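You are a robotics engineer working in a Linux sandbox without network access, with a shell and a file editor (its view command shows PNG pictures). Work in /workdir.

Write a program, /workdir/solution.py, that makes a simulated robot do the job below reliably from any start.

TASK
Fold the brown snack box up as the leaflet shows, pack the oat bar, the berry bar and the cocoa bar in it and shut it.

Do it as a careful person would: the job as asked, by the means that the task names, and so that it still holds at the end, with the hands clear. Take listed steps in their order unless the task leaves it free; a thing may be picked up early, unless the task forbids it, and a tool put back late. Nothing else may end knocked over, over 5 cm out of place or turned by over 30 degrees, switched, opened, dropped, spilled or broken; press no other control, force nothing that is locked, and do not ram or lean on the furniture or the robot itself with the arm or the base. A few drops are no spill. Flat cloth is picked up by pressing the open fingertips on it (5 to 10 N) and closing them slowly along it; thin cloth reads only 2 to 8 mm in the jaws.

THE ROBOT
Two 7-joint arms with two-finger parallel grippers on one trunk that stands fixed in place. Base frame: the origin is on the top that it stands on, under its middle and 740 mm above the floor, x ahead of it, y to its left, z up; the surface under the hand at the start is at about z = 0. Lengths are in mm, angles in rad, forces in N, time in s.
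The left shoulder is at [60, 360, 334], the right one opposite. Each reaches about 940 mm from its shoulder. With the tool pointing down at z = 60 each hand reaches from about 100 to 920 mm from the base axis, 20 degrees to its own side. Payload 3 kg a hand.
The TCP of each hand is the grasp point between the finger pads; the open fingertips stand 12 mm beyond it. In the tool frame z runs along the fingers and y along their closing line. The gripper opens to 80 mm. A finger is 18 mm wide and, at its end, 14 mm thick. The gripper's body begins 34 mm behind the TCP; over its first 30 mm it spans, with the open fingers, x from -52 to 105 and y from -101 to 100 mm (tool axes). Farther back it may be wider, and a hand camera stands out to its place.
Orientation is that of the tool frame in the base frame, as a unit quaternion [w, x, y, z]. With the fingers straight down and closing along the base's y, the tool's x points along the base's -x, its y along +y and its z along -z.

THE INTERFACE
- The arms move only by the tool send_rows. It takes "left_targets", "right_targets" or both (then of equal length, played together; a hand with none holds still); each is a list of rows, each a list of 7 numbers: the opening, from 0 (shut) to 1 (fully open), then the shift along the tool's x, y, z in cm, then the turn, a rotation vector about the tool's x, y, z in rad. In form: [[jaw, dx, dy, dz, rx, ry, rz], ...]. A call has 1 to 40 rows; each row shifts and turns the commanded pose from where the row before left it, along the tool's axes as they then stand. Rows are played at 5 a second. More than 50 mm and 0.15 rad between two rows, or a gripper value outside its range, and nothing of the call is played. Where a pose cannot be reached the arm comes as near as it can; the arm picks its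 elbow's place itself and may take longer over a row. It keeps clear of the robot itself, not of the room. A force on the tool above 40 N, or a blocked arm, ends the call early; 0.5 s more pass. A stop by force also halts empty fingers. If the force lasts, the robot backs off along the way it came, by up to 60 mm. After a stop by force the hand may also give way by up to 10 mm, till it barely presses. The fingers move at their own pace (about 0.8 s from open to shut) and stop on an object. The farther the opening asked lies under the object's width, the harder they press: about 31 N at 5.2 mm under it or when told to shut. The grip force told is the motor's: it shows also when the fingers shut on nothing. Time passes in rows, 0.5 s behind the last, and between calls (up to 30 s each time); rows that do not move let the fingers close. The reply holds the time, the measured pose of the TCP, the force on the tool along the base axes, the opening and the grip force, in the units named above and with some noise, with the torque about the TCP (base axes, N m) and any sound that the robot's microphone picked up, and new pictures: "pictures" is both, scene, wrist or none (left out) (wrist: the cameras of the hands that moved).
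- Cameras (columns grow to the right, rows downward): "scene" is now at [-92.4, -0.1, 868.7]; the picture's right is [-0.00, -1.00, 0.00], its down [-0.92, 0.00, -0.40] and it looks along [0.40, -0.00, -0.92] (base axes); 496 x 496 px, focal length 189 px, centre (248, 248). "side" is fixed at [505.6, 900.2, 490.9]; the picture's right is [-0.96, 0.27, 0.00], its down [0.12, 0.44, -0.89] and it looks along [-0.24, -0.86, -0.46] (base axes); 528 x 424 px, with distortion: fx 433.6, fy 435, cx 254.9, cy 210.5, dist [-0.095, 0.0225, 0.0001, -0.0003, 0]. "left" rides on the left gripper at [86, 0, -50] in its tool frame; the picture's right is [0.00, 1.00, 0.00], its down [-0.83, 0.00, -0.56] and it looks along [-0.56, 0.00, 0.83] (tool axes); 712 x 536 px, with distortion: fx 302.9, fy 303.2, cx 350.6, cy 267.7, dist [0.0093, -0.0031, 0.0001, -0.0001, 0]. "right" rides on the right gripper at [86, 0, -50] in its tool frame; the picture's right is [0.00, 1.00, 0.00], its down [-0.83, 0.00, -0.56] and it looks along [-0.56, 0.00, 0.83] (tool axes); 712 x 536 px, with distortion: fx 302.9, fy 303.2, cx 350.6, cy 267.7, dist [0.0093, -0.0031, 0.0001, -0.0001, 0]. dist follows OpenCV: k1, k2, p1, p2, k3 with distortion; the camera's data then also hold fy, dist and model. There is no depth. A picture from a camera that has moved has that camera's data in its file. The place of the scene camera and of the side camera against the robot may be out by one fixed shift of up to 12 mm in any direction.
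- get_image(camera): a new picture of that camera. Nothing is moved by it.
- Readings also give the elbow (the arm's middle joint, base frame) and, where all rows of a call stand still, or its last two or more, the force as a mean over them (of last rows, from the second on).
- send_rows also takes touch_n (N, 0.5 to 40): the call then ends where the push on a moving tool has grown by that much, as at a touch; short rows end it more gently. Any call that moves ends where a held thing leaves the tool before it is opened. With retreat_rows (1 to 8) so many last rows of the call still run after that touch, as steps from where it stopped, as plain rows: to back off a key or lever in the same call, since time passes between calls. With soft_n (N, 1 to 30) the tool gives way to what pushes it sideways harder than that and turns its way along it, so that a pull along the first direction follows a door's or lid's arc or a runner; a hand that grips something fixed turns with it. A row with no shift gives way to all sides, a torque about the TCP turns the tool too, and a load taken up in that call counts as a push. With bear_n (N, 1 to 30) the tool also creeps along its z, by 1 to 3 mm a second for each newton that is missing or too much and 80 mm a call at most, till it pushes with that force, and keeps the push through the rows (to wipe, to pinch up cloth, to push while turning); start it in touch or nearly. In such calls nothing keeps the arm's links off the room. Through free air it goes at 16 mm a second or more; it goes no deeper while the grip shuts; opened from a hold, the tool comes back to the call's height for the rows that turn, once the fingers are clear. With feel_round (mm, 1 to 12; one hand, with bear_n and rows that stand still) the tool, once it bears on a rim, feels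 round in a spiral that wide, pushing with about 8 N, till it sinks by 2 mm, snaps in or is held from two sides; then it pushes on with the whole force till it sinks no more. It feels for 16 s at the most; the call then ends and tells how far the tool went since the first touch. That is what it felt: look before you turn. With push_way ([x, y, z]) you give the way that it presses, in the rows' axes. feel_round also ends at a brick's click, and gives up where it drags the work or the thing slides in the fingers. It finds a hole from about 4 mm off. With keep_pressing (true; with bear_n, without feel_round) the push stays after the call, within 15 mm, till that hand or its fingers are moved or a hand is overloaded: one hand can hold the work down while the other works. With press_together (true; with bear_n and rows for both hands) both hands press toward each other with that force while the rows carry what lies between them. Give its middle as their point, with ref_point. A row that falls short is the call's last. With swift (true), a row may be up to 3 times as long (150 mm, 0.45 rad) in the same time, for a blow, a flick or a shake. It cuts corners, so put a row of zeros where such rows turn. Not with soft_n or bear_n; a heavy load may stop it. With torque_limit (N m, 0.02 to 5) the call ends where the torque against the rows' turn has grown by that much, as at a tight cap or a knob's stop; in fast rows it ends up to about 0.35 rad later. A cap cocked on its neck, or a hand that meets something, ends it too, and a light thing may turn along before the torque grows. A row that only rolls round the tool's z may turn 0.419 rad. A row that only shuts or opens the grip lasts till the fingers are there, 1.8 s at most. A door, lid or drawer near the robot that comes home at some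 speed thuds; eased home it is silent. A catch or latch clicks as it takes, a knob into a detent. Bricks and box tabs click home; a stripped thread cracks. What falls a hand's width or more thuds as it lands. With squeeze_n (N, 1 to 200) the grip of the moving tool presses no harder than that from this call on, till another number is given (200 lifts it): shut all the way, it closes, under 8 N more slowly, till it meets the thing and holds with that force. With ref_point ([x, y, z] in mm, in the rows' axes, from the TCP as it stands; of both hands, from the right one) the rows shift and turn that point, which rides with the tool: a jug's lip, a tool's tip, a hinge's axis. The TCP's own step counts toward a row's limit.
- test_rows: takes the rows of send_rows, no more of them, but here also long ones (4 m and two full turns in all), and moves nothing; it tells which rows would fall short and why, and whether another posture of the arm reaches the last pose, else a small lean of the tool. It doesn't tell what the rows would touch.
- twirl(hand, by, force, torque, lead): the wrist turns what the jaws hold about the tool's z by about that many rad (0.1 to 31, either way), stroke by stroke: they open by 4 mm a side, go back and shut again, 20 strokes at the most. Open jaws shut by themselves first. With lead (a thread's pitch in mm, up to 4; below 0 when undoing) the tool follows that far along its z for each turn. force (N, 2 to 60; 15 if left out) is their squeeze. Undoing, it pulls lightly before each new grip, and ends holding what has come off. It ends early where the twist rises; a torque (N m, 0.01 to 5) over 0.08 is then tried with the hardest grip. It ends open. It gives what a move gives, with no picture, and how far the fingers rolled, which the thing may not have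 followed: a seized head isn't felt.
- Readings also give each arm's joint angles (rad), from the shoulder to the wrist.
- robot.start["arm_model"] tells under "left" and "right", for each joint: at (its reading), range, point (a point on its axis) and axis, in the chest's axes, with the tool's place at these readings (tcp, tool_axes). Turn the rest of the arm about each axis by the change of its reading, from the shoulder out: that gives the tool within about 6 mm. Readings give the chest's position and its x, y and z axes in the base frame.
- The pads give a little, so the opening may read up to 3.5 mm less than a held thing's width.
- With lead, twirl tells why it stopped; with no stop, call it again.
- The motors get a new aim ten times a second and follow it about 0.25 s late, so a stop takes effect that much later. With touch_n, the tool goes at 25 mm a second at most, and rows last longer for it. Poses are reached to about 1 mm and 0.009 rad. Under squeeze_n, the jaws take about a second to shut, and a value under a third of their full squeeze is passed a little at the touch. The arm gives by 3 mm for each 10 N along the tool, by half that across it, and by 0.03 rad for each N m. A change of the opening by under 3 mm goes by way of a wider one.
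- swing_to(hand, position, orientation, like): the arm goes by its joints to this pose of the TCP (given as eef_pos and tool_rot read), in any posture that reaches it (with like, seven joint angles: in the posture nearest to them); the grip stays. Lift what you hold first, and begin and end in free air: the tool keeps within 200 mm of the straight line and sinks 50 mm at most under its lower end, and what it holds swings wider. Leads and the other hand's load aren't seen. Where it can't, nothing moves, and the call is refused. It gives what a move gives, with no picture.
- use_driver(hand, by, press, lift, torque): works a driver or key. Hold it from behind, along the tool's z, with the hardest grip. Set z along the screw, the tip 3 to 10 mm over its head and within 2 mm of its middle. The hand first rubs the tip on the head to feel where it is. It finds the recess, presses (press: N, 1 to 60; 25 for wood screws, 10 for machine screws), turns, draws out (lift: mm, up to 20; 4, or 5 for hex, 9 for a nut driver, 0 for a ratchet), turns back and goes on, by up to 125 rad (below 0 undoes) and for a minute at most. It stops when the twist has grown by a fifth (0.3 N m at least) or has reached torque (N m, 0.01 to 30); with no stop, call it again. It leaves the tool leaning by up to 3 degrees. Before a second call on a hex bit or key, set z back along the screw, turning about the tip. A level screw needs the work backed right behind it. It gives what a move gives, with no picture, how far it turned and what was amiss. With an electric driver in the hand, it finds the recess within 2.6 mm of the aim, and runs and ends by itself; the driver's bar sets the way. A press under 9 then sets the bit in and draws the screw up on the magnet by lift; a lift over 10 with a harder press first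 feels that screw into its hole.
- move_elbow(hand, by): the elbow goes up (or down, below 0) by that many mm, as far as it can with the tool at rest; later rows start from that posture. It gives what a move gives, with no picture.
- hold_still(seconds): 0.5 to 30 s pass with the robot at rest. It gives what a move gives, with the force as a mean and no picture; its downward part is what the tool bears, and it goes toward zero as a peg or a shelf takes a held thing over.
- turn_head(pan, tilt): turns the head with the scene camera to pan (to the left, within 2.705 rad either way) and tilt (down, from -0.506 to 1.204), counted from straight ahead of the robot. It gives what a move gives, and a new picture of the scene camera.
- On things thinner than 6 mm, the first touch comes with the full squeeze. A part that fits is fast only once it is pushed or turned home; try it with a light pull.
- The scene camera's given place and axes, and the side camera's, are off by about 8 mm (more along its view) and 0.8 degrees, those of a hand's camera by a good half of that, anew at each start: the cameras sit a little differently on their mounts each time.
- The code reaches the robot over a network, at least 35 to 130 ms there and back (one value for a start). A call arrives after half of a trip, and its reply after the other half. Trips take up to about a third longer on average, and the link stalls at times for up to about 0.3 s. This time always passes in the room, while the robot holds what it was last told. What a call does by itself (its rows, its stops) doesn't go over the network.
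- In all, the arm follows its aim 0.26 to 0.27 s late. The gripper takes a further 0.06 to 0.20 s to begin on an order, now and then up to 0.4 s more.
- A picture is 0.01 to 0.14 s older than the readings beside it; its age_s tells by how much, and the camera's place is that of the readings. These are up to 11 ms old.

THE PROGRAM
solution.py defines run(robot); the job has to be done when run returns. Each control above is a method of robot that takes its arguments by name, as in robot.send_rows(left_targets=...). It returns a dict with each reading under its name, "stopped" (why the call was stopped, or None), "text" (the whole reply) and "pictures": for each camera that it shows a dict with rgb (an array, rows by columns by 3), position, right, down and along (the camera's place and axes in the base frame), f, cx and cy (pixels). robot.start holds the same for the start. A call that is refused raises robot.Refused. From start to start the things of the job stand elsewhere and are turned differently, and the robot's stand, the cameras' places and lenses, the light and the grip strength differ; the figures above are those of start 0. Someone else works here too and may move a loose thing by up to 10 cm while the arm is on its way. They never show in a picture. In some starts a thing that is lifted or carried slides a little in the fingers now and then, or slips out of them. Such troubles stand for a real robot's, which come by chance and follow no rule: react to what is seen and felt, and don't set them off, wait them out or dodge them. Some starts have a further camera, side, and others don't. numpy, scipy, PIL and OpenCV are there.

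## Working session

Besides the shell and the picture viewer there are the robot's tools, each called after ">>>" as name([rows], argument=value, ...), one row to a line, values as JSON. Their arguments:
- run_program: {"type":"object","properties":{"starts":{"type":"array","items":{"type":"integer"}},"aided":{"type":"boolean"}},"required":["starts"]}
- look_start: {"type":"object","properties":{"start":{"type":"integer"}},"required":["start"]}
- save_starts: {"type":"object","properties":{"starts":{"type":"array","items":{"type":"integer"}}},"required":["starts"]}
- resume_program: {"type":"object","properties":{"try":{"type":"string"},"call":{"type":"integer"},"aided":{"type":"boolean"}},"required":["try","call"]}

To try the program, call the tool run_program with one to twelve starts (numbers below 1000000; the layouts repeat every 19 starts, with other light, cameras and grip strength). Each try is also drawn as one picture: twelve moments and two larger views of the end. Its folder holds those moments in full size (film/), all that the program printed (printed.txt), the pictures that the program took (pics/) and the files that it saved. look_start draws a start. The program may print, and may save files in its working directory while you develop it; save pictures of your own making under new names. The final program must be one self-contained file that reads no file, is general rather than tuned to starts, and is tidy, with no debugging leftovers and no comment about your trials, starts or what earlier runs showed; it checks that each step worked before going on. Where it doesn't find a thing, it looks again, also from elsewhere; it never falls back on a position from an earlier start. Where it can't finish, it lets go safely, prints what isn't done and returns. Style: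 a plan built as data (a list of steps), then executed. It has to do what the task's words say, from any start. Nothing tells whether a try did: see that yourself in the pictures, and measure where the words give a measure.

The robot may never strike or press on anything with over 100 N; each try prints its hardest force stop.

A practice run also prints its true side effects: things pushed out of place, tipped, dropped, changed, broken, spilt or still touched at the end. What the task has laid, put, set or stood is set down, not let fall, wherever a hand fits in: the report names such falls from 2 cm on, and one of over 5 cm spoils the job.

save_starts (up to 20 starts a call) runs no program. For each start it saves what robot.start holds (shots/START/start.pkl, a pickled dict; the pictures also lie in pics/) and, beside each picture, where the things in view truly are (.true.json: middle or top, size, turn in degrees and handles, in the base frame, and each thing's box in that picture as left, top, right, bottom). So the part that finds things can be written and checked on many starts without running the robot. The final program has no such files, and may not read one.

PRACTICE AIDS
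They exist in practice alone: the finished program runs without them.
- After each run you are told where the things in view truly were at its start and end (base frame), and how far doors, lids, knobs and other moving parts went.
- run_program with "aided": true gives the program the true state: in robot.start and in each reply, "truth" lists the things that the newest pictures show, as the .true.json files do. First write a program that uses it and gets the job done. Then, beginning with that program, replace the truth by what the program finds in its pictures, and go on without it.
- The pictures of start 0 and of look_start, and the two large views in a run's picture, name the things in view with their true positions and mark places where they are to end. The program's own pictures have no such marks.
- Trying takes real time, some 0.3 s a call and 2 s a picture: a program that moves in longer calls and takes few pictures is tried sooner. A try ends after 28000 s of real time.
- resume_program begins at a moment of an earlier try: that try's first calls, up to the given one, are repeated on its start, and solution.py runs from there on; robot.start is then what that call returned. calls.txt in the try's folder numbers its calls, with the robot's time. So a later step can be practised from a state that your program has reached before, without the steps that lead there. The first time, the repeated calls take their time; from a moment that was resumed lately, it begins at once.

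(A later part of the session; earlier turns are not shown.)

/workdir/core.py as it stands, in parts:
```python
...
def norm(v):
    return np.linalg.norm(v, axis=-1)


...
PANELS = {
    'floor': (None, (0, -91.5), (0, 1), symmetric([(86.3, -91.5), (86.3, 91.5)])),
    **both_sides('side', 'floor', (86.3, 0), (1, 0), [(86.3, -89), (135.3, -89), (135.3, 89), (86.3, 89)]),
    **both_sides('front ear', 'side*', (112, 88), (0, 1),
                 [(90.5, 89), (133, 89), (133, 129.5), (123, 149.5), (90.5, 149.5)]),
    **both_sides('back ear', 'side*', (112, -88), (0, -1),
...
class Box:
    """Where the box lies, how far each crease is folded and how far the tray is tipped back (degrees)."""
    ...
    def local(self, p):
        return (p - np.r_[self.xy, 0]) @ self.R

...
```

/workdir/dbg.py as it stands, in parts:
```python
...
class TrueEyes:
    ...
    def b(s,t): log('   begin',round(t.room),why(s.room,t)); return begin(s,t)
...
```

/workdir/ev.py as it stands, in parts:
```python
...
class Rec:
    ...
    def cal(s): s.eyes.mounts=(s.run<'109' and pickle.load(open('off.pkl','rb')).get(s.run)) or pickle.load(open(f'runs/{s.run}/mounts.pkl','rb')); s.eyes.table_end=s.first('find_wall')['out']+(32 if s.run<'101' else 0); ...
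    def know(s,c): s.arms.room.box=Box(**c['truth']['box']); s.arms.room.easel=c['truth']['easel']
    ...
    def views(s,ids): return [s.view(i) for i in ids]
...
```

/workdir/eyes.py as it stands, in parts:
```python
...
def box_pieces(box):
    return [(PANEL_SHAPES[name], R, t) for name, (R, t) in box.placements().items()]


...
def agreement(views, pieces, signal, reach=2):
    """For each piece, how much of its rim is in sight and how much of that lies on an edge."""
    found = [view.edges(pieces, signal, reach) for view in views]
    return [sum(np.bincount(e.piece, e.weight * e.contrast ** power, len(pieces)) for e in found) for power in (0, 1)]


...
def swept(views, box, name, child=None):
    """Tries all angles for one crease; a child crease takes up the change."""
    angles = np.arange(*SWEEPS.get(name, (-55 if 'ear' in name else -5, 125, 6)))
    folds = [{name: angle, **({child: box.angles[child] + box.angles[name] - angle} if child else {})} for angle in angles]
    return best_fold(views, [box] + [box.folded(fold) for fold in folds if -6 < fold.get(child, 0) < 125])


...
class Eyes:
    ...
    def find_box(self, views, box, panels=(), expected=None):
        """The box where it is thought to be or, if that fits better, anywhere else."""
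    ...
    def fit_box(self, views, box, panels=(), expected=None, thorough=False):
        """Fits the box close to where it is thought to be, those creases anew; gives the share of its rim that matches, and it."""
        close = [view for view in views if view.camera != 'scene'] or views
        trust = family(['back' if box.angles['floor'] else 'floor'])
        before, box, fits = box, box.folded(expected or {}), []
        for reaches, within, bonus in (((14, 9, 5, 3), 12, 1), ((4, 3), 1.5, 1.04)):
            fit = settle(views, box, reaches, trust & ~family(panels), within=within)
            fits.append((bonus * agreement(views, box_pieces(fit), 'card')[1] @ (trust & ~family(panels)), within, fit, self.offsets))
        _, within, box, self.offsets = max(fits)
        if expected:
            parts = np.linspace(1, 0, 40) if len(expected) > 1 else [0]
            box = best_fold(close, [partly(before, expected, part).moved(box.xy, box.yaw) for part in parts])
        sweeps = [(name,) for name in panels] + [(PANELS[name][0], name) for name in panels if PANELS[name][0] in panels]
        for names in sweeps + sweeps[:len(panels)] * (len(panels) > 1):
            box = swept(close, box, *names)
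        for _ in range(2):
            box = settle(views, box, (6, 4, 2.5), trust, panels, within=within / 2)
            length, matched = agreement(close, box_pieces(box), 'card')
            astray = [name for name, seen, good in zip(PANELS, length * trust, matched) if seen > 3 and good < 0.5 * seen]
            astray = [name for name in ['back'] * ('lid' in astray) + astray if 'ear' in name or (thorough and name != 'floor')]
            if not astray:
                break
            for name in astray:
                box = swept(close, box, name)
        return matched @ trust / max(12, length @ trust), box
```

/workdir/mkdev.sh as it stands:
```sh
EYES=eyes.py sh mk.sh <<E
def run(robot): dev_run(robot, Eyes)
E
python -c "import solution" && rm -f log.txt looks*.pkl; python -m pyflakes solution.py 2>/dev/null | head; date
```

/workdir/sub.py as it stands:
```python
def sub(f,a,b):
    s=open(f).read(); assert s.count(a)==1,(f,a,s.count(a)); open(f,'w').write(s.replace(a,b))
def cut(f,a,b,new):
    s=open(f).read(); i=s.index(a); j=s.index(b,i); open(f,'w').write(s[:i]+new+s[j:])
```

```bash
cd /workdir && cat > tall.py <<'E'
# replays all box looks; prints low shares and large errors
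from ev import *
for run in sys.argv[1:]:
    r=Rec(run); r.cal(); n=0; lo=[]
    for c in r.calls:
        if c['fn'] not in('fit_box','find_box') or int(c['step'].split()[0])<3: continue
        a=c['args']
        if c['fn']=='fit_box' and len(a)>2: continue
        r.know(c); views=r.views(c['ids']); T=Box(**c['truth']['box']); n+=1
        if c['fn']=='fit_box': sh,b=r.eyes.fit_box(views,Box(**a[0]),*a[1:]); lo.append(sh)
        else: sh,b=1,r.eyes.find_box(views,Box(**a[0]),*a[1:])
        if b is None: print(run,c['n'],c['step'],c['ids'],'None',c['out'] is None); continue
        e=T.local(np.r_[b.xy,0])[:2]; bad={k:(round(T.angles[k]),round(b.angles[k])) for k in PANELS if abs(b.angles[k]-T.angles[k])>(11 if len(a)>1 and k in a[1] and 'ear' not in k else 28 if k in('top','inner','flap') else 14)}
        if sh<0.9 or norm(e)>3 or abs(b.yaw-T.yaw)>1 or bad: print(run,c['n'],c['step'],c['ids'],'%.2f'%sh,e.round(1),'%.1f'%(b.yaw-T.yaw),bad,flush=True)
    print(run,n,np.sort(lo)[:4])
E
export OMP_NUM_THREADS=1; (python tall.py 111_start{88,89,90,91,93} > o0 2>&1 &  python tall.py 111_start{94,95,96,97,98,101} > o1 2>&1; wait); cat o0 o1
```

```text
111_start88 122 6 fold_side side+ [51, 52] 1.00 [-0.8  4.3] 0.0 {}
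111_start88 360 13 roll_over [91, 92] 1.00 [0.2 0.1] 0.2 {'inner': (3, 16)}
111_start88 383 13 roll_over [95, 96] 0.92 [0.1 0. ] 0.0 {'top': (55, 17), 'inner': (31, 44)}
111_start88 441 15 fold_on_lid flap [105] 1.00 [ 2.5 -1.7] -0.3 {}
111_start88 586 18 pack oat [131, 132] 1.00 [-0.9 -0.5] 0.4 {'back ear+': (85, 41)}
111_start88 59 [0.92 0.95 0.96 0.96]
111_start89 274 12 raise_front [61] 0.98 [ 3.  -0.2] -0.2 {}
111_start89 303 12 raise_front [64, 65] 1.00 [ 0.2 -0.5] -0.1 {'top': (46, 33)}
111_start89 308 13 roll_over [66, 67] 1.00 [-0.9 -0.2] -0.2 {'top': (46, 33), 'inner': (1, 14)}
111_start89 333 13 roll_over [70, 71] 0.95 [-0.8 -0.9] -0.0 {'top': (54, 16), 'inner': (49, 62)}
111_start89 574 18 pack oat [113, 114] 1.00 [-1.3 -1. ] 0.1 {'back ear+': (85, 29)}
111_start89 62 [0.95 0.96 0.97 0.97]
111_start90 101 6 fold_side side+ [31, 32] 1.00 [-2.   4.3] -0.1 {}
111_start90 113 6 fold_side side+ [34, 35] 1.00 [-1.2  4. ] -0.0 {}
111_start90 252 10 fold_ear back ear+ [59] 0.99 [-4.2  3.6] -0.4 {'back ear-': (-41, 0)}
111_start90 253 10 fold_ear back ear+ [59, 60] 0.99 [-3.   2.8] -0.1 {'back ear-': (-41, 0)}
111_start90 259 10 fold_ear back ear+ [61, 62] 1.00 [-1.5  1.1] -0.1 {'back ear-': (-41, 0)}
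111_start90 304 12 raise_front [70] 0.97 [ 2.9 -1.1] -0.2 {}
111_start90 340 13 roll_over [75, 76] 1.00 [-0. -0.] -0.2 {'top': (36, 21), 'inner': (2, 17)}
111_start90 369 13 roll_over [79, 80] 0.91 [-0.7  0. ] -0.0 {'top': (55, 12)}
111_start90 389 13 roll_over [81, 82] 1.00 [-1.1  3.5] 0.1 {'inner': (45, 57)}
111_start90 394 13 roll_over [83, 84] 0.95 [-1.4  1.3] 0.2 {'top': (55, 10), 'inner': (45, 58)}
111_start90 673 20 pack cocoa [133, 134] None False
111_start90 65 [0.91 0.95 0.95 0.96]
111_start91 108 6 fold_side side+ [31, 32] 1.00 [1.3 4.5] -0.0 {}
111_start91 258 10 fold_ear back ear+ [58] 0.97 [-3.2  1.3] 0.3 {}
111_start91 381 13 roll_over [77, 78] 1.00 [0.1 1. ] 0.2 {'top': (33, 18), 'inner': (7, 22)}
111_start91 399 13 roll_over [79, 80] 1.00 [-0.1 -2. ] -0.0 {'top': (56, 16), 'inner': (34, 71)}
111_start91 404 13 roll_over [81, 82] 0.91 [-0.2  0.2] -0.1 {'top': (56, 15)}
111_start91 596 17 fold_on_lid wing- [110, 111] 1.00 [-1.2 -0.9] 0.2 {'inner': (93, 12)}
111_start91 600 18 pack oat [112] 0.92 [-0.2 -0.2] 0.3 {'inner': (93, 12)}
111_start91 606 18 pack oat [113] 0.92 [ 0.8 -1.7] 0.1 {'inner': (93, 12)}
111_start91 623 18 pack oat [118, 119] None False
111_start91 675 20 pack cocoa [132, 133] None False
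111_start91 64 [0.91 0.92 0.92 0.96]
111_start93 266 10 fold_ear back ear+ [63] 0.96 [-1.7  4.6] -0.3 {'back ear-': (-41, 0)}
111_start93 320 12 raise_front [73] 0.99 [ 3.2 -1.5] -0.5 {}
111_start93 404 13 roll_over [83, 84] 1.00 [-1.6 -0.3] 0.0 {'top': (34, 20), 'inner': (5, 20)}
111_start93 424 13 roll_over [85, 86] 1.00 [-0.9  3.8] -0.0 {}
111_start93 429 13 roll_over [87, 88] 0.96 [-1.2  1. ] 0.1 {'top': (55, 16), 'inner': (43, 62)}
111_start93 533 16 fold_on_lid wing+ [104, 105] 0.97 [-1.6 -3.5] -0.3 {}
111_start93 712 20 pack cocoa [144, 145] None False
111_start93 71 [0.96 0.96 0.96 0.97]
111_start94 340 12 raise_front [81, 82] 1.00 [-0.1  0.2] 0.2 {'top': (45, 33)}
111_start94 345 13 roll_over [83, 84] 1.00 [1.  0.2] 0.1 {'top': (45, 33), 'inner': (3, 15)}
111_start94 371 13 roll_over [87, 88] 0.92 [ 0.5 -1.2] 0.0 {'top': (53, 21)}
111_start94 408 14 raise_back [92] 0.98 [3.1 2.1] -0.2 {}
111_start94 59 [0.92 0.96 0.97 0.97]
111_start95 231 10 fold_ear back ear+ [51] 0.98 [-2.9 -1.1] 0.3 {}
111_start95 323 12 raise_front [64, 65] 1.00 [-1.1 -0.3] 0.1 {'top': (45, 34)}
111_start95 328 13 roll_over [66, 67] 0.98 [-1.1  0.4] 0.1 {'top': (45, 33), 'inner': (3, 15)}
111_start95 351 13 roll_over [70, 71] 0.92 [-1.   0.2] -0.0 {'top': (55, 16)}
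111_start95 388 13 roll_over [74, 75] 0.94 [-1.   0.1] 0.1 {'top': (52, 27), 'inner': (48, 59)}
111_start95 599 18 pack oat [111, 112] 1.00 [-0.1 -0.8] 0.2 {'back ear-': (85, 29)}
111_start95 63 [0.92 0.94 0.94 0.95]
111_start96 343 13 roll_over [72, 73] 1.00 [-0.3  0.6] 0.2 {'top': (43, 30), 'inner': (1, 13)}
111_start96 368 13 roll_over [76, 77] 0.92 [-0.1  0.3] 0.2 {'top': (55, 17), 'inner': (45, 63)}
111_start96 607 18 pack oat [118, 119] 1.00 [-1.2  3.7] 0.5 {}
111_start96 676 20 pack cocoa [138, 139] None False
111_start96 65 [0.92 0.94 0.97 0.97]
111_start97 440 12 raise_front [102, 103] 1.00 [-1.  -0.2] 0.1 {'front': (48, 36), 'inner': (8, 24)}
111_start97 445 13 roll_over [104, 105] 1.00 [-0.4  0.1] -0.1 {'top': (33, 20), 'inner': (8, 23)}
111_start97 469 13 roll_over [108, 109] 0.92 [-1.4  0.6] -0.1 {'top': (53, 19)}
111_start97 685 18 pack oat [144, 145] 1.00 [-0.8 -1.2] -0.3 {'back ear+': (85, 29)}
111_start97 782 21 shut [167] 0.72 [ -0.9 -11.2] -0.1 {'back': (87, 127), 'lid': (92, 61)}
111_start97 783 21 shut [167, 168] 0.73 [-0.7 -2.7] -0.1 {'back': (87, 125), 'lid': (92, 59)}
111_start97 64 [0.72 0.73 0.92 0.95]
111_start98 125 7 fold_side side- [34] 0.99 [-2.3  2.2] 0.2 {}
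111_start98 186 8 fold_ear front ear- [44] 0.99 [1.3 3.3] -0.1 {}
111_start98 337 12 raise_front [67, 68] 1.00 [0.2 0.7] -0.0 {'top': (48, 33)}
111_start98 342 13 roll_over [69, 70] 1.00 [1.  0.1] -0.2 {'top': (48, 35), 'inner': (1, 14)}
111_start98 676 20 pack cocoa [139, 140] None False
111_start98 70 [0.93 0.93 0.95 0.95]
111_start101 265 10 fold_ear back ear+ [60] 0.96 [-0.9  3.3] 0.2 {}
111_start101 271 10 fold_ear back ear+ [61] 0.98 [-1.5  1.8] -0.3 {'back ear-': (-45, 0)}
111_start101 359 13 roll_over [76, 77] 1.00 [ 0.9 -1. ] 0.1 {'top': (45, 32), 'inner': (1, 17)}
111_start101 385 13 roll_over [80, 81] 0.94 [-0.1  0.1] 0.1 {'top': (54, 13), 'inner': (45, 61)}
111_start101 651 20 pack cocoa [130, 131] None False
111_start101 63 [0.94 0.95 0.96 0.96]
```

```bash
cd /workdir && python - <<'E'
from sub import *
sub('eyes.py','''            for name in astray:
                box = swept(close, box, name)
''','''            for name in astray:
                folds = box, swept(close, box, name)
                old, new = (agreement(close, box_pieces(fold), 'card', 3.5)[1].sum() for fold in folds)
                box = folds[int(new > old + 2)]
''')
sub('tall.py',"r.know(c); views","r.know(c); sh0=r.shots[c['ids'][0]]; h=sh0['camera']; r.arms.room.carrier=h if 'pack' in c['step'] and h!='scene' and 30<sh0['readings'][h+'_width']<38 else None; views")
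sub('tall.py',"(11 if len(a)>1 and k in a[1] and 'ear' not in k else 28 if","(45 if k in('top','inner') else 11 if len(a)>1 and k in a[1] and 'ear' not in k else 28 if")
sub('tall.py',"norm(e)>3 ","norm(e)>4.6 ")
E
export OMP_NUM_THREADS=1; (python tall.py 111_start{88,89,90,91,93} > o0 2>&1 &  python tall.py 111_start{94,95,96,97,98,101} > o1 2>&1; wait); cat o0 o1
```

```text
111_start88 59 [0.92 0.95 0.96 0.96]
111_start89 62 [0.95 0.96 0.97 0.97]
111_start90 101 6 fold_side side+ [31, 32] 1.00 [-2.   4.3] -0.1 {}
111_start90 252 10 fold_ear back ear+ [59] 0.99 [-4.2  3.6] -0.4 {'back ear-': (-41, 0)}
111_start90 253 10 fold_ear back ear+ [59, 60] 0.99 [-3.   2.8] -0.1 {'back ear-': (-41, 0)}
111_start90 259 10 fold_ear back ear+ [61, 62] 1.00 [-1.5  1.1] -0.1 {'back ear-': (-41, 0)}
111_start90 394 13 roll_over [83, 84] 0.95 [-1.4  1.3] 0.2 {'top': (55, 10)}
111_start90 65 [0.91 0.95 0.95 0.96]
111_start91 108 6 fold_side side+ [31, 32] 1.00 [1.3 4.5] -0.0 {}
111_start91 596 17 fold_on_lid wing- [110, 111] 1.00 [-1.2 -0.9] 0.2 {'inner': (93, 12)}
111_start91 600 18 pack oat [112] 0.92 [-0.2 -0.2] 0.3 {'inner': (93, 12)}
111_start91 606 18 pack oat [113] 0.92 [ 0.8 -1.7] 0.1 {'inner': (93, 12)}
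111_start91 623 18 pack oat [118, 119] 1.00 [ 0.9 -1.1] -0.4 {'inner': (93, 14)}
111_start91 630 18 pack oat [120] 1.00 [-0.  -1.3] -0.1 {'inner': (93, 14)}
111_start91 64 [0.91 0.92 0.92 0.96]
111_start93 266 10 fold_ear back ear+ [63] 0.96 [-1.7  4.6] -0.3 {'back ear-': (-41, 0)}
111_start93 71 [0.96 0.96 0.96 0.97]
111_start94 59 [0.92 0.96 0.97 0.97]
111_start95 63 [0.92 0.94 0.94 0.95]
111_start96 65 [0.92 0.94 0.97 0.97]
111_start97 440 12 raise_front [102, 103] 1.00 [-1.  -0.2] 0.1 {'front': (48, 36)}
111_start97 782 21 shut [167] 0.72 [ -0.9 -11.2] -0.1 {'back': (87, 127), 'lid': (92, 61)}
111_start97 783 21 shut [167, 168] 0.73 [-0.7 -2.7] -0.1 {'back': (87, 125), 'lid': (92, 59)}
111_start97 64 [0.72 0.73 0.92 0.95]
111_start98 70 [0.93 0.93 0.95 0.95]
111_start101 271 10 fold_ear back ear+ [61] 0.98 [-1.5  1.8] -0.3 {'back ear-': (-45, 0)}
111_start101 63 [0.94 0.95 0.96 0.96]
```

```bash
cd /workdir && python - <<'E'
from sub import *
sub('eyes.py','''            astray = [name for name in ['back'] * ('lid' in astray) + astray if 'ear' in name or (thorough and name != 'floor')]
''','''            astray = [name for name in ['back'] * ('lid' in astray) + astray
                      if 'ear' in name or (thorough and name not in ('floor', 'top', 'inner'))]
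''')
E
sh mkdev.sh
```

```text
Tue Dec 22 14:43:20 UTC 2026
```

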